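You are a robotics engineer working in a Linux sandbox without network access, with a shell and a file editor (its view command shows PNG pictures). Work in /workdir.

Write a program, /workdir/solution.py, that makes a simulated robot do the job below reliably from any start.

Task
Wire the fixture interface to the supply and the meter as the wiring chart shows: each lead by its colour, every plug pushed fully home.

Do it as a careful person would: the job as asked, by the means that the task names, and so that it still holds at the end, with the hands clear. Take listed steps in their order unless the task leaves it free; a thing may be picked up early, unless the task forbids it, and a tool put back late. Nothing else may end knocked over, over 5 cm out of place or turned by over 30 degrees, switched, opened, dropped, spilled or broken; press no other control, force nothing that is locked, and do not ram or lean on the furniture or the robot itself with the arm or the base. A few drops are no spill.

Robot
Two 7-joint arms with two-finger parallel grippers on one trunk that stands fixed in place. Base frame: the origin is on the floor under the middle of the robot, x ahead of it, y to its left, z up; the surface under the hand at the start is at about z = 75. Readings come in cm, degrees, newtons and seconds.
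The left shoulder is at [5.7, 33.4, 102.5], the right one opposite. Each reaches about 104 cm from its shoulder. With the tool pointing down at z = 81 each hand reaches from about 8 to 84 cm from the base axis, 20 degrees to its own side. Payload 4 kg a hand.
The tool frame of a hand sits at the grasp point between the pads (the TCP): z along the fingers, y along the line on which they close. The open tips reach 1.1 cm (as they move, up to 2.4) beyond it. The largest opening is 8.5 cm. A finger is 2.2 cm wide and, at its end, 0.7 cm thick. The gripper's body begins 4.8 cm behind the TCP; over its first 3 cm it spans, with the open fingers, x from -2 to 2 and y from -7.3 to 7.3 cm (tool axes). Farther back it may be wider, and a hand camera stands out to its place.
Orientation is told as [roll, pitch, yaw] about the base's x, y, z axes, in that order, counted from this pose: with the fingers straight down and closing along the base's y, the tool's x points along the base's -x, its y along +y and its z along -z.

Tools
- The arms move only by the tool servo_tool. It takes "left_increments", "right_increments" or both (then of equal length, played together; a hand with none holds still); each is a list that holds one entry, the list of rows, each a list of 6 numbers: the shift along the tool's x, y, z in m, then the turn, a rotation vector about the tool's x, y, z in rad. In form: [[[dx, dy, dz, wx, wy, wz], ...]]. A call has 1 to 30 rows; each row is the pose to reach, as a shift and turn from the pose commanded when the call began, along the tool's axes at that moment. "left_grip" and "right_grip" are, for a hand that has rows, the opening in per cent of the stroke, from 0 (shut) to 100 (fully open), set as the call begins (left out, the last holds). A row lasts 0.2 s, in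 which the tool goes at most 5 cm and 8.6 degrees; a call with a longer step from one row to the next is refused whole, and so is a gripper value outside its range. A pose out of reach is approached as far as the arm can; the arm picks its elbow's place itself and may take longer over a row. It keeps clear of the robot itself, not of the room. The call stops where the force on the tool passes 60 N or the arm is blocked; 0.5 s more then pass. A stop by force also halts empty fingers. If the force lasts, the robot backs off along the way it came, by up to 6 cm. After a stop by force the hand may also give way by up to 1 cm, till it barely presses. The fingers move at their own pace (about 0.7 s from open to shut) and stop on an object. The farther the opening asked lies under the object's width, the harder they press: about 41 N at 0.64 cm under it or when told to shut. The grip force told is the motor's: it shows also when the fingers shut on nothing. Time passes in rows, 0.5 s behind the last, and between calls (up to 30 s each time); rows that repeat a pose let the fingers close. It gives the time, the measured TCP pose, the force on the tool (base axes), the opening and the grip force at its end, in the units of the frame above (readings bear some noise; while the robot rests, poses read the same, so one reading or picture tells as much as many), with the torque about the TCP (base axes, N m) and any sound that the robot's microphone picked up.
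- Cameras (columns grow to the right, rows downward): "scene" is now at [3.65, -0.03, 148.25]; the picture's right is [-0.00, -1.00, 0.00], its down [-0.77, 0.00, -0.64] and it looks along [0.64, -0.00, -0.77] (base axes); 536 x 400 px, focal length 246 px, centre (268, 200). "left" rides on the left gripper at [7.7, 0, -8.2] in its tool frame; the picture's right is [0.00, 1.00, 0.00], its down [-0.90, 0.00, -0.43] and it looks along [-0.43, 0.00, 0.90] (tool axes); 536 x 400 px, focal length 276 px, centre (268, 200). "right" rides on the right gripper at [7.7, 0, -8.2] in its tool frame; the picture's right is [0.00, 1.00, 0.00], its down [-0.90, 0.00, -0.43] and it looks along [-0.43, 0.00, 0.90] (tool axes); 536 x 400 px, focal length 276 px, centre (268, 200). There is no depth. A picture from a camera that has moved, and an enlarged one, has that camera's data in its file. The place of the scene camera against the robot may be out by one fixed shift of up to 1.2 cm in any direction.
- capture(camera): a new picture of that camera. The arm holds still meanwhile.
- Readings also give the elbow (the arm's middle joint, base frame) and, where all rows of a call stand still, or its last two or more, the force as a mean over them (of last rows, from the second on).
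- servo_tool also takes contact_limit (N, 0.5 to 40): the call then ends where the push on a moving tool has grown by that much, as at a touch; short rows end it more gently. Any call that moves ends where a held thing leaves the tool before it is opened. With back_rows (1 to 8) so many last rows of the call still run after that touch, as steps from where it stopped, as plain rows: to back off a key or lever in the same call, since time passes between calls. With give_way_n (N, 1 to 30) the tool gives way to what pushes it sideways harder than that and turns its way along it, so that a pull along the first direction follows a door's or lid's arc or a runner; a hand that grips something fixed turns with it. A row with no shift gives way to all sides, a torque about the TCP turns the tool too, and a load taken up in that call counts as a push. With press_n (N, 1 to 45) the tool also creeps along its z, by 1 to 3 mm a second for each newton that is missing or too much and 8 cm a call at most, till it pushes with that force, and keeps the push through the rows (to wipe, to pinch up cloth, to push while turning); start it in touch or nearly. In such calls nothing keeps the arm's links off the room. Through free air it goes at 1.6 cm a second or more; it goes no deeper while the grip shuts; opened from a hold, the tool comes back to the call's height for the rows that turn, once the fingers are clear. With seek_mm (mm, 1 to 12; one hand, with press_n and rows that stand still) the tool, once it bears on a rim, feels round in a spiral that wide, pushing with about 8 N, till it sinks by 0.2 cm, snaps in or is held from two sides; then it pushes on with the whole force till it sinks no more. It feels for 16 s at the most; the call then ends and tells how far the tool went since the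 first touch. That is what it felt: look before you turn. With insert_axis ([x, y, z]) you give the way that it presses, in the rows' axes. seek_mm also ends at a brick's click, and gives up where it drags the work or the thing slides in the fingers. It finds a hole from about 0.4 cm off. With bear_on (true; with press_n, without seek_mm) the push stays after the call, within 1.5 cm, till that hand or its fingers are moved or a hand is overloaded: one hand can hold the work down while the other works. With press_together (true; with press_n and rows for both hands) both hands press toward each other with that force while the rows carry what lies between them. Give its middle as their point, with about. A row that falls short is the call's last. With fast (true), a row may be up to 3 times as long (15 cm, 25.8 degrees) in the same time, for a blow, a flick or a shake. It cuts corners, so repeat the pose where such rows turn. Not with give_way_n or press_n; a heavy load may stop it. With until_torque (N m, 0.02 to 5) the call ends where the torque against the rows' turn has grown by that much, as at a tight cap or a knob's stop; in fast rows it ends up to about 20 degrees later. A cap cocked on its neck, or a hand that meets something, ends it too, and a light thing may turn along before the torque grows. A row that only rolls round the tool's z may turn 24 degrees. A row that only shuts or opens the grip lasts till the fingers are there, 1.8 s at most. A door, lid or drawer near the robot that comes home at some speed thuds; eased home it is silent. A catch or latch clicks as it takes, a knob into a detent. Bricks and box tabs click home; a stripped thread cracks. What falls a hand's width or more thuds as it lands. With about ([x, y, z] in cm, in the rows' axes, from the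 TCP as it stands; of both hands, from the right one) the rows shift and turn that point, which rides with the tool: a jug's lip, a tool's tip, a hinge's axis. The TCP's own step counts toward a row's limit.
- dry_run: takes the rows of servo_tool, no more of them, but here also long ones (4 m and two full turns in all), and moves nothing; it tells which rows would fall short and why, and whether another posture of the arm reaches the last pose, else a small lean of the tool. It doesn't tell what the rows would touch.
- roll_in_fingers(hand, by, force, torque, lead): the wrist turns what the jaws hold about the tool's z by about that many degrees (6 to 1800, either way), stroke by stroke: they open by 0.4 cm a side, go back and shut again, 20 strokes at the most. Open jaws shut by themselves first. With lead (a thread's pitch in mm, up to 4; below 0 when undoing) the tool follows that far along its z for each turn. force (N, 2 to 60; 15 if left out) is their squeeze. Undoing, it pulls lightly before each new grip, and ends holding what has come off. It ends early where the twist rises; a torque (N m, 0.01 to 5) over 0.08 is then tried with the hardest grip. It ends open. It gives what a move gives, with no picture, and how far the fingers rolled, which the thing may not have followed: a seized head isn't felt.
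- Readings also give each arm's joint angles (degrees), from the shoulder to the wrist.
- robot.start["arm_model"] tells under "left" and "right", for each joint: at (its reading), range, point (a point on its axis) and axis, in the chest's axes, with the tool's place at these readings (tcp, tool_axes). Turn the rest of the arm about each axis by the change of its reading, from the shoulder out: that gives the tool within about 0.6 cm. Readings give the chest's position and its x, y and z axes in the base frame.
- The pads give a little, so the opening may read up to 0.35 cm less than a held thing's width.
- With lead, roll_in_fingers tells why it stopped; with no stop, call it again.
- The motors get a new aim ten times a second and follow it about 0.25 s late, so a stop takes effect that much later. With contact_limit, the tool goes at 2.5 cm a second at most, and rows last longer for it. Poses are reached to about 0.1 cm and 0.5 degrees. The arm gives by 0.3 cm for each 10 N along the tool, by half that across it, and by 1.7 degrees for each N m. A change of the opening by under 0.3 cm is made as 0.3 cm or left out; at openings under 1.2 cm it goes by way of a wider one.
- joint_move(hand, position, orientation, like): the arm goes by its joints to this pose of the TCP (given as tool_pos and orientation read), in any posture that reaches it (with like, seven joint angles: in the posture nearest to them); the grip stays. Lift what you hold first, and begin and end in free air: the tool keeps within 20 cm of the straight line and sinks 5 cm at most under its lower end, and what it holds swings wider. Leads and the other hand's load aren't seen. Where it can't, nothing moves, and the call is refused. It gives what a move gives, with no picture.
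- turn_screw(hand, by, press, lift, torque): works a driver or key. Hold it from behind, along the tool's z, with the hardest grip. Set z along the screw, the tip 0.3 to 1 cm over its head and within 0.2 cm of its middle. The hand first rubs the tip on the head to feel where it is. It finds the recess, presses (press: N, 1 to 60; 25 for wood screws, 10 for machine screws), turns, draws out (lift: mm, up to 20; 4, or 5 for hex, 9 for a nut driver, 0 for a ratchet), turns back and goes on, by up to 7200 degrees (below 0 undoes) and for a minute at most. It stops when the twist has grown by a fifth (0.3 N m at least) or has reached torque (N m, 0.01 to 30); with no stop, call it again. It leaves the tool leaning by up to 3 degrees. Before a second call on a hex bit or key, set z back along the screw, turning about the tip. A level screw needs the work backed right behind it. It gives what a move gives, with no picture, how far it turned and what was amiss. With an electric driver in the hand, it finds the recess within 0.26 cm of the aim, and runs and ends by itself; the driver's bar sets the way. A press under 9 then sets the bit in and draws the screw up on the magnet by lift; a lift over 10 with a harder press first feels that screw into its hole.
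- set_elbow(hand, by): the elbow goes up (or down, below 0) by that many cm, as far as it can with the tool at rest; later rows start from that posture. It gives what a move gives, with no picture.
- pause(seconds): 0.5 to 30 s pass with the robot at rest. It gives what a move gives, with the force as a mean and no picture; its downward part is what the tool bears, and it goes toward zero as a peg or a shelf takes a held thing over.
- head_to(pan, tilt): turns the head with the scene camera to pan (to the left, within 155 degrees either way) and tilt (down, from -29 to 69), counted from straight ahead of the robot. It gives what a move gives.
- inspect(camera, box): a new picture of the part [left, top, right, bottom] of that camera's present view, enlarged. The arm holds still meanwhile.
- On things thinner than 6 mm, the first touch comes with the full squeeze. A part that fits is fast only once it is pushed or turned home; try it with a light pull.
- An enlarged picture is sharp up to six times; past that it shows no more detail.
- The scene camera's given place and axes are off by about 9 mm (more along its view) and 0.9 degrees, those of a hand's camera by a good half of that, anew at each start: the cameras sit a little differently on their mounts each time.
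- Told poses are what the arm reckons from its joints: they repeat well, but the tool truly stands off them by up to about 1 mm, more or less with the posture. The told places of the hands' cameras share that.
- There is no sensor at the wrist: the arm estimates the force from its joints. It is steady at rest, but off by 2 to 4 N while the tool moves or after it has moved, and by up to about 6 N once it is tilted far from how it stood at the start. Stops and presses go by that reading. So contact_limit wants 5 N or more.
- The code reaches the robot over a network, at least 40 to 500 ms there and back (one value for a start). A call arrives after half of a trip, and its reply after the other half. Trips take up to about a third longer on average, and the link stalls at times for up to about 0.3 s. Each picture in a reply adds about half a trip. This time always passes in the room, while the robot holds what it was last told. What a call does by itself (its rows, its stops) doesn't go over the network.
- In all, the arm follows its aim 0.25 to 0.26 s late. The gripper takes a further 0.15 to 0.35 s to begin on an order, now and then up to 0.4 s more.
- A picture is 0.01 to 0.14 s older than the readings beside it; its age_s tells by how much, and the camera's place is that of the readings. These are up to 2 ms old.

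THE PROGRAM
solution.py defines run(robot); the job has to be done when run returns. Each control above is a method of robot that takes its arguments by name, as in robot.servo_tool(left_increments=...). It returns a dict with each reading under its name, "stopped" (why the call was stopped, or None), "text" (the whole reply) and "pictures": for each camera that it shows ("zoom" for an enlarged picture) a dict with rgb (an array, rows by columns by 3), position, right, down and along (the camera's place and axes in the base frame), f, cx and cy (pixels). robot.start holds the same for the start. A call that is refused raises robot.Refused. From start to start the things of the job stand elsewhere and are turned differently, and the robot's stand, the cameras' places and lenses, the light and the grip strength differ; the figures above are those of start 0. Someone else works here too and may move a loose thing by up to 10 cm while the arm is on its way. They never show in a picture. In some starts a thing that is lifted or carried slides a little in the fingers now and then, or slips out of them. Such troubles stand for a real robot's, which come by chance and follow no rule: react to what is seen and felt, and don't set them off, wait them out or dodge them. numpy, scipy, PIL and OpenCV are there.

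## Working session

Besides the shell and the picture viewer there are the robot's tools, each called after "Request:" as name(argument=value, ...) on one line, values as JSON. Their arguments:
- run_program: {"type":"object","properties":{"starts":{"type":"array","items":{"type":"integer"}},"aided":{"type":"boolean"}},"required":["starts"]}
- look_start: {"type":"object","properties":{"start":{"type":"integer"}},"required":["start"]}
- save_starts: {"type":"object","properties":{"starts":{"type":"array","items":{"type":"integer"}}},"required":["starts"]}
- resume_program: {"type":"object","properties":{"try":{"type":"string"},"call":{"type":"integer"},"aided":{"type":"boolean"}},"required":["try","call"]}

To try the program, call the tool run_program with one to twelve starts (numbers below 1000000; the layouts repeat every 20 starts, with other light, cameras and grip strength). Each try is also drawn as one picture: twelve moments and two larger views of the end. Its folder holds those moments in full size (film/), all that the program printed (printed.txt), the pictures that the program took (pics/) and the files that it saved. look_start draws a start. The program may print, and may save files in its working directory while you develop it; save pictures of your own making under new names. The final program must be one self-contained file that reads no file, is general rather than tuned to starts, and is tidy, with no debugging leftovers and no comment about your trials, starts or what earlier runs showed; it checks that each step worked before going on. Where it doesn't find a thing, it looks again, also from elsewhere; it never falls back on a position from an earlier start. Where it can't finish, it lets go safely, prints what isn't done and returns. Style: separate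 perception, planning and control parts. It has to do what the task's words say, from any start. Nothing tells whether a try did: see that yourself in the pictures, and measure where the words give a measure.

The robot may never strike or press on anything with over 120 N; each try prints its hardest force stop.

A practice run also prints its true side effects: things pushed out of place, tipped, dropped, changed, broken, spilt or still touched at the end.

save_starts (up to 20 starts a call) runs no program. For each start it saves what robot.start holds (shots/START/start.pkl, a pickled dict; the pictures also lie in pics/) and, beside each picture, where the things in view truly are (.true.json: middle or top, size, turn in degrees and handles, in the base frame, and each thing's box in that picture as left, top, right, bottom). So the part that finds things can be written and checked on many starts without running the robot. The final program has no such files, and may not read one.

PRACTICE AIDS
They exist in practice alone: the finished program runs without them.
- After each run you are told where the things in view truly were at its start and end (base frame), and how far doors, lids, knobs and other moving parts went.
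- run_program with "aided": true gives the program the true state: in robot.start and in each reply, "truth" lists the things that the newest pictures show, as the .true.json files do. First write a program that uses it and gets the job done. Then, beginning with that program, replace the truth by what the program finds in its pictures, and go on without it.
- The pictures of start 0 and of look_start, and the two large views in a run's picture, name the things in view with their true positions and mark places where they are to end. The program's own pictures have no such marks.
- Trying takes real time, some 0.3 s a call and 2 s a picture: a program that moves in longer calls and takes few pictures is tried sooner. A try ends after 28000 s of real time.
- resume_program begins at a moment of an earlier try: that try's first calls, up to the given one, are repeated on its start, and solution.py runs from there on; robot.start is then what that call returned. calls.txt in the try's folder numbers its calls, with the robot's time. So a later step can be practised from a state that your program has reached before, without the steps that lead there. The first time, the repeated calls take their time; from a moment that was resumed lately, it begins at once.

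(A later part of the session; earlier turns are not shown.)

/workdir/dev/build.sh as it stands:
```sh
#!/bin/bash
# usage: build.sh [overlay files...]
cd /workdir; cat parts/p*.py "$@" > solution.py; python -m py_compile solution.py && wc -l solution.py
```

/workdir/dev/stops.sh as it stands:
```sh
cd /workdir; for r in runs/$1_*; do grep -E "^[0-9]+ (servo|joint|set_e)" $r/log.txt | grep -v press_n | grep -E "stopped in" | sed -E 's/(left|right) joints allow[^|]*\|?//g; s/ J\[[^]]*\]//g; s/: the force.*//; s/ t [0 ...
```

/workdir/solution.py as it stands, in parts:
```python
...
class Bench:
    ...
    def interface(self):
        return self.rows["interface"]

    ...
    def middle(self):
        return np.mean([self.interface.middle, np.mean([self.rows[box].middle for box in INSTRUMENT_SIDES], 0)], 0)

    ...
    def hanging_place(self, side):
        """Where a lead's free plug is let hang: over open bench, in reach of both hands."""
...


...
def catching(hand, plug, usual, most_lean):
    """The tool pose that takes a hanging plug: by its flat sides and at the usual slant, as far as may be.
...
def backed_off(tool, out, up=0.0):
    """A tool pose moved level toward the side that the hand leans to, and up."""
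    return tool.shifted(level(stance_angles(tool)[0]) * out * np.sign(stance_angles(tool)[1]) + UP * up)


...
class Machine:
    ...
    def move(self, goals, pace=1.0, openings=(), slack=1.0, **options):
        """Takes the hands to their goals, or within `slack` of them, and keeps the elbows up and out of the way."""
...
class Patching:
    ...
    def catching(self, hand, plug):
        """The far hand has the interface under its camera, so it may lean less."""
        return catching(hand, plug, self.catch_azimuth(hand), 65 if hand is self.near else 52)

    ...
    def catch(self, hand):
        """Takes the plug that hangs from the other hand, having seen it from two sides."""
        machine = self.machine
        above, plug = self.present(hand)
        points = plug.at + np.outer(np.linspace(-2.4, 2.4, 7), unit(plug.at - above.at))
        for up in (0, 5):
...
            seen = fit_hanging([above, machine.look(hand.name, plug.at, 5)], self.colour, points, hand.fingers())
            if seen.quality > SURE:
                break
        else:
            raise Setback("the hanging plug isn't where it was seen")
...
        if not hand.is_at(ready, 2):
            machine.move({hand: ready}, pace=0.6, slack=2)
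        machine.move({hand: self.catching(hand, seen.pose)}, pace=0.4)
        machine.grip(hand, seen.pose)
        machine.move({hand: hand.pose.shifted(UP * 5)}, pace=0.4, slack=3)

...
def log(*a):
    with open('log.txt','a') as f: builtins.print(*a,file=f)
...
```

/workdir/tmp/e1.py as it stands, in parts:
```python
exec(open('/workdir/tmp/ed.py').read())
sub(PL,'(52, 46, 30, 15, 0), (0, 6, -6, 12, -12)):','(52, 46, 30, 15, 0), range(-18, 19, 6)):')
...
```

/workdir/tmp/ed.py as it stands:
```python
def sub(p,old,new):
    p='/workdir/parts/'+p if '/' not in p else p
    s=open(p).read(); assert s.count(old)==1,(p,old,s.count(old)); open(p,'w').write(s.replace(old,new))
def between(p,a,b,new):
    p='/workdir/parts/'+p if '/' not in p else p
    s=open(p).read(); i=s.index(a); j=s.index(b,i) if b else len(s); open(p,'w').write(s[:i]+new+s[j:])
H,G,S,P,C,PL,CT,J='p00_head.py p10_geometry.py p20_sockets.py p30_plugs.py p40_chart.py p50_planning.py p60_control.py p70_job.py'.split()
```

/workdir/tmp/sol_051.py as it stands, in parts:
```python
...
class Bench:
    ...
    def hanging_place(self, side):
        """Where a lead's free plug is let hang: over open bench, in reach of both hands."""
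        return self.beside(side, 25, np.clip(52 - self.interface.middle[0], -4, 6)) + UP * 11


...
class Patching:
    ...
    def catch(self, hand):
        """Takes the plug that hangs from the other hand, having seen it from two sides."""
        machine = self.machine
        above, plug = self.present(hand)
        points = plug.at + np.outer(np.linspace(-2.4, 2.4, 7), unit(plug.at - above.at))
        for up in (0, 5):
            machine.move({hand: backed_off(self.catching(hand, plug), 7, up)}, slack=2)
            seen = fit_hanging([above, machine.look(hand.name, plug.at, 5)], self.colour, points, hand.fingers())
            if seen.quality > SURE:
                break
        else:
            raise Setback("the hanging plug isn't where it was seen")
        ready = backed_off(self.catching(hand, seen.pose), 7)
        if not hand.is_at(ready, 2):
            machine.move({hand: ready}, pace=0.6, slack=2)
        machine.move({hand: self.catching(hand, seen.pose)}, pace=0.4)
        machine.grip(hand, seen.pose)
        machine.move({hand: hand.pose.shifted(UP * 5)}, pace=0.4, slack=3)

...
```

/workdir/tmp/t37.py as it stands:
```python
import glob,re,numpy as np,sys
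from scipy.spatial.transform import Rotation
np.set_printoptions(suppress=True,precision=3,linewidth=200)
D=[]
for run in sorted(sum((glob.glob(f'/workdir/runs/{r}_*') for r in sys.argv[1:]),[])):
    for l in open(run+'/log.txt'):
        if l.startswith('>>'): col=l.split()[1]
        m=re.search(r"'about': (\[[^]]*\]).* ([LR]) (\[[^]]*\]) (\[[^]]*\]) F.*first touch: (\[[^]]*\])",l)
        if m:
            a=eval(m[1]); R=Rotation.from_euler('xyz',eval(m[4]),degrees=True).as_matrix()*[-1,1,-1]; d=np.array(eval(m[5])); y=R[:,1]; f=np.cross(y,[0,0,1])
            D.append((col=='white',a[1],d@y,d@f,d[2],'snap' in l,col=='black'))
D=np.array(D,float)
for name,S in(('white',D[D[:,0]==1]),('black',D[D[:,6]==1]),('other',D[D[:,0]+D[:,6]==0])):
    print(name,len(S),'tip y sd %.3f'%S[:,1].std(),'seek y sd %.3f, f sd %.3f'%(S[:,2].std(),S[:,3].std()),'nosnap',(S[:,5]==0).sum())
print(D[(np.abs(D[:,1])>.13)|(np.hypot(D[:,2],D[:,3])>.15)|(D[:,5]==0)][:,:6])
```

```bash
cd /workdir && cat parts/p*.py | diff - tmp/sol_051.py && echo "parts == last clean build" && python - <<'EOF'
exec(open('/workdir/tmp/ed.py').read())
sub(PL,'np.clip(52 - self.interface.middle[0], -4, 6)','np.clip(52 - self.interface.middle[0], -4, 8)')
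sub(J,'''            machine.move({hand: backed_off(self.catching(hand, plug), 7, up)}, slack=2)
''','''            machine.move({hand: backed_off(self.catching(hand, plug), 7, up)}, slack=3)
''')
sub(J,'''        ready = backed_off(self.catching(hand, seen.pose), 7)
''','''        ready = backed_off(self.catching(hand, seen.pose), 6)
''')
EOF
dev/build.sh dev/log.py dev/trace.py && cp solution.py tmp/sol_053.py; cat parts/p*.py | diff - tmp/sol_051.py; grep -h SURVEY runs/04[89]_*/log.txt runs/050_*/log.txt | cut -c1-45 | paste - <(ls -d runs/04[89]_* runs/050_*) | awk '/ 44\./' | sed 's/  */ /g'
```

```text
parts == last clean build
1895 solution.py
865c865
<         return self.beside(side, 25, np.clip(52 - self.interface.middle[0], -4, 8)) + UP * 11
---
>         return self.beside(side, 25, np.clip(52 - self.interface.middle[0], -4, 6)) + UP * 11
1546c1546
<             machine.move({hand: backed_off(self.catching(hand, plug), 7, up)}, slack=3)
---
>             machine.move({hand: backed_off(self.catching(hand, plug), 7, up)}, slack=2)
1552c1552
<         ready = backed_off(self.catching(hand, seen.pose), 6)
---
>         ready = backed_off(self.catching(hand, seen.pose), 7)
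```

Request:
run_program(starts=[125,145,129,111,110,112,113,115,116,117,118,119])

```text
start 125: the program ran to its end; ended at 952 s after 460 calls; force stops 0; side effects: none; picture: runs/053_start125/film.png
truly, at the start (base frame, cm): yellow patch lead middle [55.5, 31.8, 75.3]; yellow patch plug middle [51.5, 23.8, 75.6], turned 167.0 degrees; yellow patch plug middle [55.6, 22.9, 75.6], turned 167.0 degrees; red patch lead middle [39.7, 31.8, 75.3]; red patch plug middle [36.0, 23.7, 75.6], turned 169.0 degrees; red patch plug middle [40.1, 22.9, 75.6], turned 169.0 degrees; orange patch lead middle [61.7, 27.3, 75.3]; orange patch plug middle [64.1, 18.7, 75.6], turned -150.0 degrees; orange patch plug middle [67.7, 20.7, 75.6], turned -150.0 degrees; black patch lead middle [45.5, 31.3, 75.3]; black patch plug middle [43.7, 22.5, 75.6], turned -178.0 degrees; black patch plug middle [47.9, 22.7, 75.6], turned -178.0 degrees; blue patch lead middle [52.3, -39.6, 75.3]; blue patch plug middle [51.2, -30.7, 75.6], turned -7.0 degrees; blue patch plug middle [55.4, -31.2, 75.6], turned -7.0 degrees; green patch lead middle [32.4, -41.9, 75.3]
truly, at the end (base frame, cm): yellow patch lead middle [50.2, 4.8, 88.6]; yellow patch plug middle [44.5, 2.5, 80.9], turned 91.0 degrees; yellow patch plug middle [55.9, 8.6, 80.9], turned 6.0 degrees; red patch lead middle [50.3, 7.0, 88.4]; red patch plug middle [44.5, 9.3, 80.9], turned 91.0 degrees; red patch plug middle [56.3, 5.2, 80.9], turned 6.0 degrees; orange patch lead middle [52.3, -4.3, 86.9]; orange patch plug middle [56.7, 1.9, 80.9], turned 6.0 degrees; orange patch plug middle [44.5, -4.3, 80.9], turned 89.0 degrees; black patch lead middle [50.9, 2.0, 88.1]; black patch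 plug middle [44.5, 5.9, 80.9], turned 90.0 degrees; black patch plug middle [57.1, -1.5, 80.9], turned 5.0 degrees; blue patch lead middle [49.9, -11.9, 88.5]; blue patch plug middle [44.5, -14.5, 80.9], turned 90.0 degrees; blue patch plug middle [55.9, -10.5, 80.9], turned 175.0 degrees; green patch lead middle [49.9, -9.9, 88.7]
All leads are in and home.

start 145: the program ran to its end; ended at 937 s after 459 calls; force stops 0; side effects: none; picture: runs/053_start145/film.png
truly, at the start (base frame, cm): yellow patch lead middle [55.5, 31.8, 75.3]; yellow patch plug middle [51.5, 23.8, 75.6], turned 167.0 degrees; yellow patch plug middle [55.6, 22.9, 75.6], turned 167.0 degrees; red patch lead middle [39.7, 31.8, 75.3]; red patch plug middle [36.0, 23.7, 75.6], turned 169.0 degrees; red patch plug middle [40.1, 22.9, 75.6], turned 169.0 degrees; orange patch lead middle [61.7, 27.3, 75.3]; orange patch plug middle [64.1, 18.7, 75.6], turned -150.0 degrees; orange patch plug middle [67.7, 20.7, 75.6], turned -150.0 degrees; black patch lead middle [45.5, 31.3, 75.3]; black patch plug middle [43.7, 22.5, 75.6], turned -178.0 degrees; black patch plug middle [47.9, 22.7, 75.6], turned -178.0 degrees; blue patch lead middle [52.3, -39.6, 75.3]; blue patch plug middle [51.2, -30.7, 75.6], turned -7.0 degrees; blue patch plug middle [55.4, -31.2, 75.6], turned -7.0 degrees; green patch lead middle [32.4, -41.9, 75.3]
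truly, at the end (base frame, cm): yellow patch lead middle [50.2, 4.9, 88.6]; yellow patch plug middle [44.5, 2.5, 80.9], turned 90.0 degrees; yellow patch plug middle [55.9, 8.6, 80.9], turned 6.0 degrees; red patch lead middle [50.9, 7.8, 88.1]; red patch plug middle [44.5, 9.3, 80.9], turned 89.0 degrees; red patch plug middle [56.3, 5.3, 80.9], turned 5.0 degrees; orange patch lead middle [50.4, -1.6, 88.5]; orange patch plug middle [44.5, -4.3, 80.9], turned 91.0 degrees; orange patch plug middle [56.7, 1.9, 80.9], turned 6.0 degrees; black patch lead middle [50.9, 2.0, 88.1]; black patch plug middle [44.5, 5.9, 80.9], turned 89.0 degrees; black patch plug middle [57.1, -1.5, 80.9], turned 5.0 degrees; blue patch lead middle [49.9, -12.0, 88.5]; blue patch plug middle [44.5, -14.5, 80.9], turned 90.0 degrees; blue patch plug middle [55.9, -10.5, 80.9], turned 175.0 degrees; green patch lead middle [49.9, -10.0, 88.7]
All leads are in and home.

start 129: the program ran to its end; ended at 1041 s after 454 calls; force stops 0; side effects: none; picture: runs/053_start129/film.png
truly, at the start (base frame, cm): yellow patch lead middle [54.4, 30.9, 75.3]; yellow patch plug middle [51.7, 22.4, 75.6], turned 176.0 degrees; yellow patch plug middle [55.9, 22.2, 75.6], turned 176.0 degrees; red patch lead middle [36.9, 33.8, 75.3]; red patch plug middle [32.8, 25.9, 75.6], turned 166.0 degrees; red patch plug middle [36.9, 24.9, 75.6], turned 166.0 degrees; orange patch lead middle [68.9, 28.0, 75.3]; orange patch plug middle [69.8, 19.2, 75.6], turned -160.0 degrees; orange patch plug middle [73.8, 20.6, 75.6], turned -160.0 degrees; black patch lead middle [43.3, 35.2, 75.3]; black patch plug middle [43.5, 26.3, 75.6], turned -165.0 degrees; black patch plug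 middle [47.6, 27.3, 75.6], turned -165.0 degrees; blue patch lead middle [52.4, -37.8, 75.3]; blue patch plug middle [52.0, -28.8, 75.6], turned -10.0 degrees; blue patch plug middle [56.1, -29.7, 75.6], turned -12.0 degrees; green patch lead middle [39.0, -32.5, 75.3]
truly, at the end (base frame, cm): yellow patch lead middle [49.7, 9.7, 88.7]; yellow patch plug middle [44.5, 7.5, 80.9], turned 90.0 degrees; yellow patch plug middle [55.0, 13.6, 80.9], turned 4.0 degrees; red patch lead middle [49.6, 11.8, 88.6]; red patch plug middle [44.5, 14.3, 80.9], turned 90.0 degrees; red patch plug middle [55.2, 10.2, 80.9], turned 4.0 degrees; orange patch lead middle [52.1, 0.2, 85.6]; orange patch plug middle [55.5, 6.9, 80.9], turned 4.0 degrees; orange patch plug middle [44.5, 0.7, 80.9], turned 89.0 degrees; black patch lead middle [50.0, 6.8, 88.3]; black patch plug middle [44.5, 10.9, 80.9], turned 90.0 degrees; black patch plug middle [55.7, 3.5, 80.9], turned 4.0 degrees; blue patch lead middle [49.9, -3.5, 86.2]; blue patch plug middle [56.1, -5.2, 80.9], turned -178.0 degrees; blue patch plug middle [44.5, -9.5, 80.9], turned 90.0 degrees; green patch lead middle [50.0, -5.2, 88.6]
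All leads are in and home.

start 111: the program ran to its end; ended at 947 s after 459 calls; force stops 0; side effects: none; picture: runs/053_start111/film.png
truly, at the start (base frame, cm): yellow patch lead middle [52.2, 29.3, 75.3]; yellow patch plug middle [50.8, 20.5, 75.6], turned -175.0 degrees; yellow patch plug middle [55.0, 20.8, 75.6], turned -175.0 degrees; red patch lead middle [35.6, 27.5, 75.3]; red patch plug middle [32.8, 19.1, 75.6], turned 175.0 degrees; red patch plug middle [37.0, 18.7, 75.6], turned 175.0 degrees; orange patch lead middle [60.8, 28.4, 75.3]; orange patch plug middle [60.9, 19.4, 75.6], turned -165.0 degrees; orange patch plug middle [64.9, 20.5, 75.6], turned -165.0 degrees; black patch lead middle [45.4, 27.4, 75.3]; black patch plug middle [41.5, 19.4, 75.6], turned 167.0 degrees; black patch plug middle [45.6, 18.5, 75.6], turned 167.0 degrees; blue patch lead middle [55.5, -42.0, 75.3]; blue patch plug middle [52.9, -33.4, 75.6], turned 3.0 degrees; blue patch plug middle [57.1, -33.2, 75.6], turned 3.0 degrees; green patch lead middle [32.0, -35.3, 75.3]
truly, at the end (base frame, cm): yellow patch lead middle [49.5, 6.4, 88.8]; yellow patch plug middle [44.5, 2.5, 80.9], turned 90.0 degrees; yellow patch plug middle [55.1, 9.9, 80.9], turned -6.0 degrees; red patch lead middle [49.9, 7.4, 88.2]; red patch plug middle [44.5, 9.3, 80.9], turned 90.0 degrees; red patch plug middle [54.8, 6.5, 80.9], turned -5.0 degrees; orange patch lead middle [51.3, -3.4, 87.5]; orange patch plug middle [54.5, 3.1, 80.9], turned -5.0 degrees; orange patch plug middle [44.5, -4.3, 80.9], turned 89.0 degrees; black patch lead middle [49.4, 2.7, 88.6]; black patch plug middle [44.5, 5.9, 80.9], turned 89.0 degrees; black patch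 plug middle [54.2, -0.3, 80.9], turned -6.0 degrees; blue patch lead middle [49.1, -12.0, 88.7]; blue patch plug middle [44.5, -14.5, 80.9], turned 90.0 degrees; blue patch plug middle [54.8, -11.2, 80.9], turned -173.0 degrees; green patch lead middle [49.5, -10.8, 88.8]
All leads are in and home.

start 110: the program ran to its end; ended at 939 s after 478 calls; force stops 0; side effects: none; picture: runs/053_start110/film.png
truly, at the start (base frame, cm): yellow patch lead middle [65.9, 39.6, 75.3]; yellow patch plug middle [62.1, 31.5, 75.6], turned 169.0 degrees; yellow patch plug middle [66.2, 30.7, 75.6], turned 169.0 degrees; red patch lead middle [51.3, 35.8, 75.4]; red patch plug middle [45.0, 29.3, 75.6], turned 149.0 degrees; red patch plug middle [48.7, 27.4, 75.6], turned 149.0 degrees; orange patch lead middle [77.9, 37.3, 75.3]; orange patch plug middle [75.6, 28.7, 75.6], turned 179.0 degrees; orange patch plug middle [79.8, 28.6, 75.6], turned 179.0 degrees; black patch lead middle [56.1, 39.2, 75.3]; black patch plug middle [53.3, 30.7, 75.7], turned 173.0 degrees; black patch plug middle [57.4, 30.3, 75.6], turned 174.0 degrees; blue patch lead middle [60.4, -33.5, 75.4]; blue patch plug middle [61.3, -24.5, 75.7], turned -19.0 degrees; blue patch plug middle [65.3, -25.9, 75.6], turned -20.0 degrees; green patch lead middle [44.8, -26.4, 75.3]
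truly, at the end (base frame, cm): yellow patch lead middle [61.6, 13.0, 87.3]; yellow patch plug middle [65.2, 19.4, 80.9], turned -2.0 degrees; yellow patch plug middle [54.5, 12.5, 80.9], turned 90.0 degrees; red patch lead middle [60.4, 14.3, 87.3]; red patch plug middle [65.2, 16.0, 80.9], turned 87.0 degrees; red patch plug middle [54.5, 19.3, 80.9], turned 0.0 degrees; orange patch lead middle [61.6, 6.2, 87.2]; orange patch plug middle [65.1, 12.6, 80.9], turned -3.0 degrees; orange patch plug middle [54.5, 5.7, 80.9], turned 90.0 degrees; black patch lead middle [59.4, 11.9, 88.5]; black patch plug middle [54.5, 15.9, 80.9], turned 90.0 degrees; black patch plug middle [65.0, 9.2, 80.9], turned -3.0 degrees; blue patch lead middle [59.3, -1.9, 88.7]; blue patch plug middle [54.5, -4.5, 80.9], turned 90.0 degrees; blue patch plug middle [65.1, -0.3, 80.9], turned -174.0 degrees; green patch lead middle [59.6, -0.1, 88.8]
All leads are in and home.

start 112: the program ran to its end; ended at 895 s after 462 calls; force stops 0; side effects: none; picture: runs/053_start112/film.png
truly, at the start (base frame, cm): yellow patch lead middle [62.6, 28.8, 75.3]; yellow patch plug middle [62.0, 19.9, 75.6], turned -170.0 degrees; yellow patch plug middle [66.1, 20.6, 75.6], turned -170.0 degrees; red patch lead middle [41.8, 29.5, 75.3]; red patch plug middle [43.5, 20.8, 75.6], turned -156.0 degrees; red patch plug middle [47.3, 22.5, 75.6], turned -156.0 degrees; orange patch lead middle [72.7, 27.8, 75.3]; orange patch plug middle [70.7, 19.1, 75.6], turned -179.0 degrees; orange patch plug middle [74.9, 19.2, 75.6], turned -179.0 degrees; black patch lead middle [54.3, 25.8, 75.3]; black patch plug middle [53.9, 16.9, 75.6], turned -169.0 degrees; black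 patch plug middle [58.0, 17.7, 75.6], turned -169.0 degrees; blue patch lead middle [62.9, -38.7, 75.3]; blue patch plug middle [61.5, -29.9, 75.6], turned -5.0 degrees; blue patch plug middle [65.7, -30.2, 75.6], turned -5.0 degrees; green patch lead middle [46.1, -36.1, 75.3]
truly, at the end (base frame, cm): yellow patch lead middle [62.0, 3.3, 87.1]; yellow patch plug middle [66.1, 9.8, 80.9], turned -8.0 degrees; yellow patch plug middle [54.5, 2.5, 80.9], turned 90.0 degrees; red patch lead middle [59.7, 7.6, 88.7]; red patch plug middle [54.5, 9.3, 80.9], turned 90.0 degrees; red patch plug middle [65.6, 6.5, 80.9], turned -9.0 degrees; orange patch lead middle [61.7, -3.5, 87.1]; orange patch plug middle [65.2, 3.1, 80.9], turned -7.0 degrees; orange patch plug middle [54.5, -4.3, 80.9], turned 89.0 degrees; black patch lead middle [59.4, 2.5, 88.6]; black patch plug middle [54.5, 5.9, 80.9], turned 90.0 degrees; black patch plug middle [64.8, -0.3, 80.9], turned -8.0 degrees; blue patch lead middle [60.1, -12.5, 88.6]; blue patch plug middle [54.5, -14.5, 80.9], turned 89.0 degrees; blue patch plug middle [65.9, -11.3, 80.9], turned -180.0 degrees; green patch lead middle [61.9, -8.3, 87.3]
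All leads are in and home.

start 113: the program ran to its end; ended at 1043 s after 458 calls; force stops 0; side effects: none; picture: runs/053_start113/film.png
truly, at the start (base frame, cm): yellow patch lead middle [59.6, 31.3, 75.3]; yellow patch plug middle [56.4, 23.0, 75.6], turned 173.0 degrees; yellow patch plug middle [60.6, 22.5, 75.6], turned 173.0 degrees; red patch lead middle [40.2, 27.0, 75.3]; red patch plug middle [40.8, 18.1, 75.6], turned -162.0 degrees; red patch plug middle [44.8, 19.4, 75.6], turned -162.0 degrees; orange patch lead middle [72.3, 29.8, 75.3]; orange patch plug middle [67.6, 22.2, 75.6], turned 162.0 degrees; orange patch plug middle [71.6, 20.9, 75.6], turned 162.0 degrees; black patch lead middle [50.3, 25.2, 75.3]; black patch plug middle [48.7, 16.4, 75.6], turned -177.0 degrees; black patch plug middle [52.9, 16.6, 75.6], turned -177.0 degrees; blue patch lead middle [58.3, -39.9, 75.3]; blue patch plug middle [56.2, -31.2, 75.6], turned 0.0 degrees; blue patch plug middle [60.4, -31.2, 75.6], turned 0.0 degrees; green patch lead middle [37.2, -38.8, 75.3]
truly, at the end (base frame, cm): yellow patch lead middle [55.5, 5.1, 88.5]; yellow patch plug middle [49.5, 2.5, 80.9], turned 90.0 degrees; yellow patch plug middle [61.9, 8.3, 80.9], turned -1.0 degrees; red patch lead middle [55.6, 7.2, 88.4]; red patch plug middle [49.5, 9.3, 80.9], turned 90.0 degrees; red patch plug middle [61.9, 4.9, 80.9], turned -1.0 degrees; orange patch lead middle [57.3, -4.6, 86.9]; orange patch plug middle [61.9, 1.5, 80.9], turned -1.0 degrees; orange patch plug middle [49.5, -4.3, 80.9], turned 89.0 degrees; black patch lead middle [54.5, -1.5, 85.5]; black patch plug middle [61.8, -1.9, 80.9], turned -1.0 degrees; black patch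 plug middle [49.5, 5.9, 80.9], turned 89.0 degrees; blue patch lead middle [54.6, -12.2, 88.6]; blue patch plug middle [49.5, -14.5, 80.9], turned 90.0 degrees; blue patch plug middle [60.5, -11.3, 80.9], turned -174.0 degrees; green patch lead middle [54.9, -10.8, 88.7]
All leads are in and home.

start 115: the program ran to its end; ended at 894 s after 490 calls; force stops 0; side effects: none; picture: runs/053_start115/film.png
truly, at the start (base frame, cm): yellow patch lead middle [56.5, 37.5, 75.3]; yellow patch plug middle [51.8, 29.9, 75.6], turned 162.0 degrees; yellow patch plug middle [55.8, 28.6, 75.6], turned 162.0 degrees; red patch lead middle [37.4, 31.1, 75.3]; red patch plug middle [32.9, 23.4, 75.6], turned 163.0 degrees; red patch plug middle [36.9, 22.2, 75.6], turned 163.0 degrees; orange patch lead middle [65.8, 40.5, 75.3]; orange patch plug middle [63.2, 32.0, 75.6], turned 177.0 degrees; orange patch plug middle [67.4, 31.8, 75.6], turned 177.0 degrees; black patch lead middle [43.3, 37.5, 75.3]; black patch plug middle [41.6, 28.7, 75.6], turned -177.0 degrees; black patch plug middle [45.8, 28.9, 75.6], turned -177.0 degrees; blue patch lead middle [56.8, -33.3, 75.3]; blue patch plug middle [52.7, -25.4, 75.6], turned 14.0 degrees; blue patch plug middle [56.7, -24.4, 75.6], turned 14.0 degrees; green patch lead middle [33.2, -27.5, 75.3]
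truly, at the end (base frame, cm): yellow patch lead middle [52.0, 13.6, 87.2]; yellow patch plug middle [56.3, 20.2, 80.9], turned -7.0 degrees; yellow patch plug middle [44.5, 12.5, 80.9], turned 90.0 degrees; red patch lead middle [49.9, 15.0, 87.8]; red patch plug middle [55.9, 16.8, 80.9], turned -7.0 degrees; red patch plug middle [44.5, 19.3, 80.9], turned 89.0 degrees; orange patch lead middle [51.7, 6.8, 87.3]; orange patch plug middle [55.5, 13.4, 80.9], turned -7.0 degrees; orange patch plug middle [44.5, 5.7, 80.9], turned 89.0 degrees; black patch lead middle [50.2, 13.5, 88.3]; black patch plug middle [44.5, 15.9, 80.9], turned 90.0 degrees; black patch plug middle [55.1, 10.1, 80.9], turned -8.0 degrees; blue patch lead middle [49.0, -2.2, 88.8]; blue patch plug middle [44.5, -4.5, 80.9], turned 90.0 degrees; blue patch plug middle [54.3, -1.3, 80.9], turned -179.0 degrees; green patch lead middle [47.3, -4.1, 85.9]
All leads are in and home.

start 116: the program ran to its end; ended at 957 s after 453 calls; force stops 0; side effects: none; picture: runs/053_start116/film.png
truly, at the start (base frame, cm): yellow patch lead middle [55.7, 36.3, 75.3]; yellow patch plug middle [53.6, 27.6, 75.6], turned -180.0 degrees; yellow patch plug middle [57.8, 27.6, 75.6], turned -180.0 degrees; red patch lead middle [33.7, 37.2, 75.3]; red patch plug middle [34.0, 28.3, 75.6], turned -164.0 degrees; red patch plug middle [38.1, 29.4, 75.6], turned -164.0 degrees; orange patch lead middle [65.2, 38.0, 75.3]; orange patch plug middle [63.8, 29.2, 75.6], turned -175.0 degrees; orange patch plug middle [68.0, 29.5, 75.6], turned -175.0 degrees; black patch lead middle [47.3, 36.0, 75.3]; black patch plug middle [44.0, 27.7, 75.6], turned 171.0 degrees; black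 patch plug middle [48.1, 27.0, 75.6], turned 171.0 degrees; blue patch lead middle [55.2, -29.0, 75.3]; blue patch plug middle [51.3, -20.9, 75.6], turned 12.0 degrees; blue patch plug middle [55.4, -20.1, 75.6], turned 12.0 degrees; green patch lead middle [34.2, -28.7, 75.3]
truly, at the end (base frame, cm): yellow patch lead middle [51.8, 12.9, 87.2]; yellow patch plug middle [55.7, 19.1, 80.9], turned 4.0 degrees; yellow patch plug middle [44.5, 12.5, 80.9], turned 90.0 degrees; red patch lead middle [50.0, 17.2, 88.6]; red patch plug middle [44.5, 19.3, 80.9], turned 90.0 degrees; red patch plug middle [56.0, 15.7, 80.9], turned 4.0 degrees; orange patch lead middle [50.3, 8.4, 88.5]; orange patch plug middle [44.5, 5.7, 80.9], turned 90.0 degrees; orange patch plug middle [56.2, 12.4, 80.9], turned 4.0 degrees; black patch lead middle [50.5, 12.2, 88.2]; black patch plug middle [44.5, 15.9, 80.9], turned 90.0 degrees; black patch plug middle [56.5, 9.0, 80.9], turned 4.0 degrees; blue patch lead middle [49.2, -2.0, 88.6]; blue patch plug middle [44.5, -4.5, 80.9], turned 89.0 degrees; blue patch plug middle [55.0, -1.3, 80.9], turned 177.0 degrees; green patch lead middle [49.4, -0.6, 88.8]
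All leads are in and home.

start 117: the program ran to its end; ended at 926 s after 508 calls; force stops 0; side effects: none; picture: runs/053_start117/film.png
truly, at the start (base frame, cm): yellow patch lead middle [57.8, 26.5, 75.3]; yellow patch plug middle [56.7, 17.6, 75.6], turned -174.0 degrees; yellow patch plug middle [60.8, 18.1, 75.6], turned -174.0 degrees; red patch lead middle [39.6, 20.5, 75.3]; red patch plug middle [37.4, 11.9, 75.6], turned 180.0 degrees; red patch plug middle [41.6, 11.8, 75.6], turned 179.0 degrees; orange patch lead middle [65.1, 24.7, 75.3]; orange patch plug middle [65.7, 15.7, 75.6], turned -163.0 degrees; orange patch plug middle [69.7, 17.0, 75.6], turned -163.0 degrees; black patch lead middle [47.0, 24.9, 75.3]; black patch plug middle [45.3, 16.2, 75.6], turned -178.0 degrees; black patch plug middle [49.5, 16.3, 75.6], turned -178.0 degrees; blue patch lead middle [56.9, -44.3, 75.3]; blue patch plug middle [56.9, -35.3, 75.6], turned -14.0 degrees; blue patch plug middle [60.9, -36.4, 75.6], turned -14.0 degrees; green patch lead middle [40.6, -41.4, 75.3]
truly, at the end (base frame, cm): yellow patch lead middle [54.9, 1.0, 88.6]; yellow patch plug middle [49.5, -2.5, 80.9], turned 91.0 degrees; yellow patch plug middle [60.9, 5.0, 80.9], turned -2.0 degrees; red patch lead middle [54.8, 3.0, 88.6]; red patch plug middle [49.5, 4.3, 80.9], turned 90.0 degrees; red patch plug middle [60.8, 1.6, 80.9], turned -3.0 degrees; orange patch lead middle [57.0, -8.4, 87.0]; orange patch plug middle [60.7, -1.8, 80.9], turned -2.0 degrees; orange patch plug middle [49.5, -9.3, 80.9], turned 90.0 degrees; black patch lead middle [55.0, -2.3, 88.5]; black patch plug middle [49.5, 0.9, 80.9], turned 90.0 degrees; black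 patch plug middle [60.6, -5.2, 80.9], turned -3.0 degrees; blue patch lead middle [54.2, -16.1, 88.6]; blue patch plug middle [49.5, -19.5, 80.9], turned 89.0 degrees; blue patch plug middle [59.6, -14.1, 80.9], turned 179.0 degrees; green patch lead middle [54.3, -14.0, 88.8]
All leads are in and home.

start 118: the program ran to its end; ended at 843 s after 462 calls; force stops 0; side effects: none; picture: runs/053_start118/film.png
truly, at the start (base frame, cm): yellow patch lead middle [63.9, 30.1, 75.3]; yellow patch plug middle [60.9, 21.7, 75.6], turned 174.0 degrees; yellow patch plug middle [65.0, 21.3, 75.6], turned 174.0 degrees; red patch lead middle [44.2, 32.3, 75.3]; red patch plug middle [44.8, 23.4, 75.6], turned -162.0 degrees; red patch plug middle [48.8, 24.6, 75.6], turned -162.0 degrees; orange patch lead middle [75.0, 36.2, 75.3]; orange patch plug middle [69.8, 28.9, 75.6], turned 159.0 degrees; orange patch plug middle [73.8, 27.4, 75.6], turned 159.0 degrees; black patch lead middle [55.5, 31.6, 75.3]; black patch plug middle [53.5, 22.9, 75.6], turned -180.0 degrees; black patch plug middle [57.7, 22.9, 75.6], turned 180.0 degrees; blue patch lead middle [64.0, -37.4, 75.4]; blue patch plug middle [62.6, -28.8, 75.6], turned -4.0 degrees; blue patch plug middle [66.3, -28.6, 75.6], turned -2.0 degrees; green patch lead middle [43.2, -35.6, 75.3]
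truly, at the end (base frame, cm): yellow patch lead middle [62.0, 7.1, 87.0]; yellow patch plug middle [66.5, 13.1, 80.9], turned 0.0 degrees; yellow patch plug middle [54.5, 7.5, 80.9], turned 89.0 degrees; red patch lead middle [60.4, 11.9, 88.4]; red patch plug middle [54.5, 14.3, 80.9], turned 90.0 degrees; red patch plug middle [66.5, 9.7, 80.9], turned -1.0 degrees; orange patch lead middle [62.3, 0.0, 86.0]; orange patch plug middle [66.5, 6.3, 80.9], turned 0.0 degrees; orange patch plug middle [54.5, 0.7, 80.9], turned 90.0 degrees; black patch lead middle [59.3, 3.4, 85.4]; black patch plug middle [66.5, 2.9, 80.9], turned -1.0 degrees; black patch plug middle [54.5, 10.9, 80.9], turned 89.0 degrees; blue patch lead middle [59.5, -4.4, 87.1]; blue patch plug middle [64.4, -6.9, 80.9], turned 179.0 degrees; blue patch plug middle [54.5, -9.5, 80.9], turned 90.0 degrees; green patch lead middle [59.3, -5.5, 88.8]
All leads are in and home.

start 119: the program ran to its end; ended at 956 s after 476 calls; force stops 0; side effects: none; picture: runs/053_start119/film.png
truly, at the start (base frame, cm): yellow patch lead middle [64.8, 28.2, 75.4]; yellow patch plug middle [67.0, 19.7, 75.6], turned -150.0 degrees; yellow patch plug middle [70.8, 21.4, 75.6], turned -151.0 degrees; red patch lead middle [53.5, 27.6, 75.3]; red patch plug middle [48.7, 20.1, 75.6], turned 161.0 degrees; red patch plug middle [52.7, 18.7, 75.6], turned 161.0 degrees; orange patch lead middle [74.4, 31.0, 75.3]; orange patch plug middle [76.7, 22.4, 75.6], turned -151.0 degrees; orange patch plug middle [80.4, 24.4, 75.6], turned -151.0 degrees; black patch lead middle [59.0, 31.1, 75.3]; black patch plug middle [58.4, 21.7, 75.6], turned -174.0 degrees; black patch plug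 middle [61.8, 23.4, 75.7], turned -179.0 degrees; blue patch lead middle [71.4, -38.8, 75.3]; blue patch plug middle [68.2, -30.5, 75.6], turned 7.0 degrees; blue patch plug middle [72.4, -29.9, 75.6], turned 7.0 degrees; green patch lead middle [47.7, -39.7, 75.3]
truly, at the end (base frame, cm): yellow patch lead middle [66.9, 2.3, 87.3]; yellow patch plug middle [71.5, 8.1, 80.9], turned 0.0 degrees; yellow patch plug middle [59.5, 2.5, 80.9], turned 89.0 degrees; red patch lead middle [64.9, 3.1, 85.8]; red patch plug middle [71.5, 4.7, 80.9], turned -1.0 degrees; red patch plug middle [59.5, 9.3, 80.9], turned 90.0 degrees; orange patch lead middle [65.4, -2.2, 88.7]; orange patch plug middle [59.5, -4.3, 80.9], turned 180.0 degrees; orange patch plug middle [71.5, 1.3, 80.9], turned -1.0 degrees; black patch lead middle [64.2, -1.6, 85.4]; black patch plug middle [71.5, -2.1, 80.9], turned -1.0 degrees; black patch plug middle [59.5, 5.9, 80.9], turned 89.0 degrees; blue patch lead middle [64.3, -8.7, 85.8]; blue patch plug middle [69.7, -11.4, 80.9], turned 178.0 degrees; blue patch plug middle [59.5, -14.5, 80.9], turned 91.0 degrees; green patch lead middle [64.6, -10.0, 88.7]
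All leads are in and home.
```

```bash
cd /workdir; dev/build.sh; cp solution.py tmp/sol_054.py; python dev/sum.py runs/053_* | cut -c1-300; python tmp/t37.py 053 | head -3; dev/stops.sh 053 | cut -c1-250 | head; grep -c "meet the other" runs/053_*/log.txt | grep -v ":0"; grep -h "SETBACK" runs/053_*/log.txt; awk 'length>120' solution.py; grep -c "log(\|pickle\|Spy" solution.py
```

```text
1800 solution.py
== 053_start110 | bla l39 r36 P P | ora pick('0', '52', '6') l38 r38 P P | red l36! LET_HANGl l34 r39 P P | yel l38 r38 P P | blu r39 l38 P P | gre r39 l37 P P | whi r39 l38q.74 P P | pur r39 l36 P P  FINAL done 8 not home []  grip 43 elbows 11 short 0 t ('938.9', '933')
== 053_start111 | bla l36 r37 P P | ora l41 r38 P P | red pick('0', '52', '-6') l38 r37 P P | yel l39 r35 P P | blu r39 l37 P P | gre pick('0', '46', '-12') r45 l37 P P | whi r46 l37 P P | pur pick('0', '52', '6') r39 l37 P P  FINAL done 8 not home []  grip 41 elbows 12 short 1 t ('945.5', '910')
== 053_start112 | bla l39 r38 P P | ora l39 r38 P PNOSNAP z0.35q.72 ROCKT | red pick('0', '46', '-6') l44 r37 P P | yel l38 r38 P P | blu r39 l36 P P | gre r40 l38 P P | whi r40 l37 P P z-0.03q.54 | pur r40 l36 P PNOSNAP z0.45q.69 ROCKT  FINAL done 8 not home []  grip 34 elbows 12 short 1 t ('894.0'
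== 053_start113 | bla l38 r38 P P | ora l38 r38 P P | red pick('0', '46', '-6') l45 r38 P P | yel l38 r38 P P | blu r39 l37 P P | gre pick('0', '52', '6') r39 l36 P P | whi r38 l38 P P | pur r38 l37 P P  FINAL done 8 not home []  grip 24 elbows 12 short 0 t ('1042.9', '959')
== 053_start115 | bla l39 r37 P P | ora l38 r38 P P | red pick('0', '52', '-6') l37 r38 P P | yel l42 r37 P P | blu r39 l37 P P | gre pick('0', '52', '-6') r45! LET_HANGr r39 l42 P P | whi r41 l38 P P | pur r38 l36 P P  FINAL done 8 not home []  grip 25 elbows 12 short 0 t ('893.1', '918')
== 053_start116 | bla l38 r37 P P | ora l38 r37 P P | red pick('0', '46', '-6') l45 r38 P P | yel l39 r37 P P | blu r38 l37 P P | gre pick('0', '46', '-12') r44 l37 P P | whi r39 l38 P P | pur r39 l36 P P  FINAL done 8 not home []  grip 44 elbows 11 short 0 t ('955.2', '912')
== 053_start117 | bla l38 r38 P P | ora l38 r38 P P | red pick('0', '46', '0') l42 r38 P P | yel l38 r38 P P | blu r38 l37 P P | gre r38 l35 P P | whi pick('0', '0', '0') LET_HANGr r38 l35 P P | pur r38 l38 P P  FINAL done 8 not home []  grip 26 elbows 22 short 7 t ('925.7', '921')
== 053_start118 | bla l39 r38 P P | ora pick('0', '46', '12') l45 r37 P P | red pick('0', '46', '0') l44 r37 P P | yel l41 r38 P P | blu r42 l39 P P | gre pick('0', '46', '0') r44 l38 P P | whi r38 l38 P P | pur r38 l42 P P  FINAL done 8 not home []  grip 34 elbows 10 short 0 t ('842.6', '867')
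== 053_start119 | bla l38 r36 P P | ora l38 r37 P P | red l38 r38 P P | yel l38 r37 P P | blu r39 l37 P P(0.21) | gre r38 l37 P P | whi pick('0', '15', '-12') LET_HANGr r37 l38 P P | pur r38 l37 P P  FINAL done 8 not home []  grip 28 elbows 10 short 1 t ('955.1', '939')
== 053_start125 | bla l39 r38 P P | ora l39 r38 P P | red l38 r36 P P | yel l37 r38 P P | blu r38 l37 P P | gre pick('0', '46', '6') r45 l36 P P | whi r39 l39 P P | pur r39 l36 P P  FINAL done 8 not home []  grip 31 elbows 11 short 0 t ('950.9', '898')
== 053_start129 | bla l38 r37 P P | ora l38 r38 P P | red l39 r35 P P | yel l38 r36 P P | blu r39 l38 P P | gre r43 l37 P P | whi r39 l38 P P | pur r42 l37 P P  FINAL done 8 not home []  grip 29 elbows 11 short 1 t ('1038.5', '969')
== 053_start145 | bla l40 r37 P P | ora l38 r37 P P | red l38 r37 P PNOSNAP z0.29q.68 ROCKT | yel l38 r37 P P | blu r41 l38 P P | gre pick('0', '46', '6') r45 l35 P P | whi r43 l38 P P | pur r39 l37 P P  FINAL done 8 not home []  grip 31 elbows 11 short 0 t ('936.0', '911')
white 24 tip y sd 0.000 seek y sd 0.030, f sd 0.030 nosnap 0
black 24 tip y sd 0.000 seek y sd 0.040, f sd 0.047 nosnap 0
other 144 tip y sd 0.000 seek y sd 0.044, f sd 0.027 nosnap 3
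110 150 servo {'contact_limit': 12} L [48.69,29.86,78.59] [-0.3,52.4,33.6] F[-0.2,1.9,2.8] w2.56/0  stopped in row 6 (left hand)
runs/053_start117/log.txt:2
1
```

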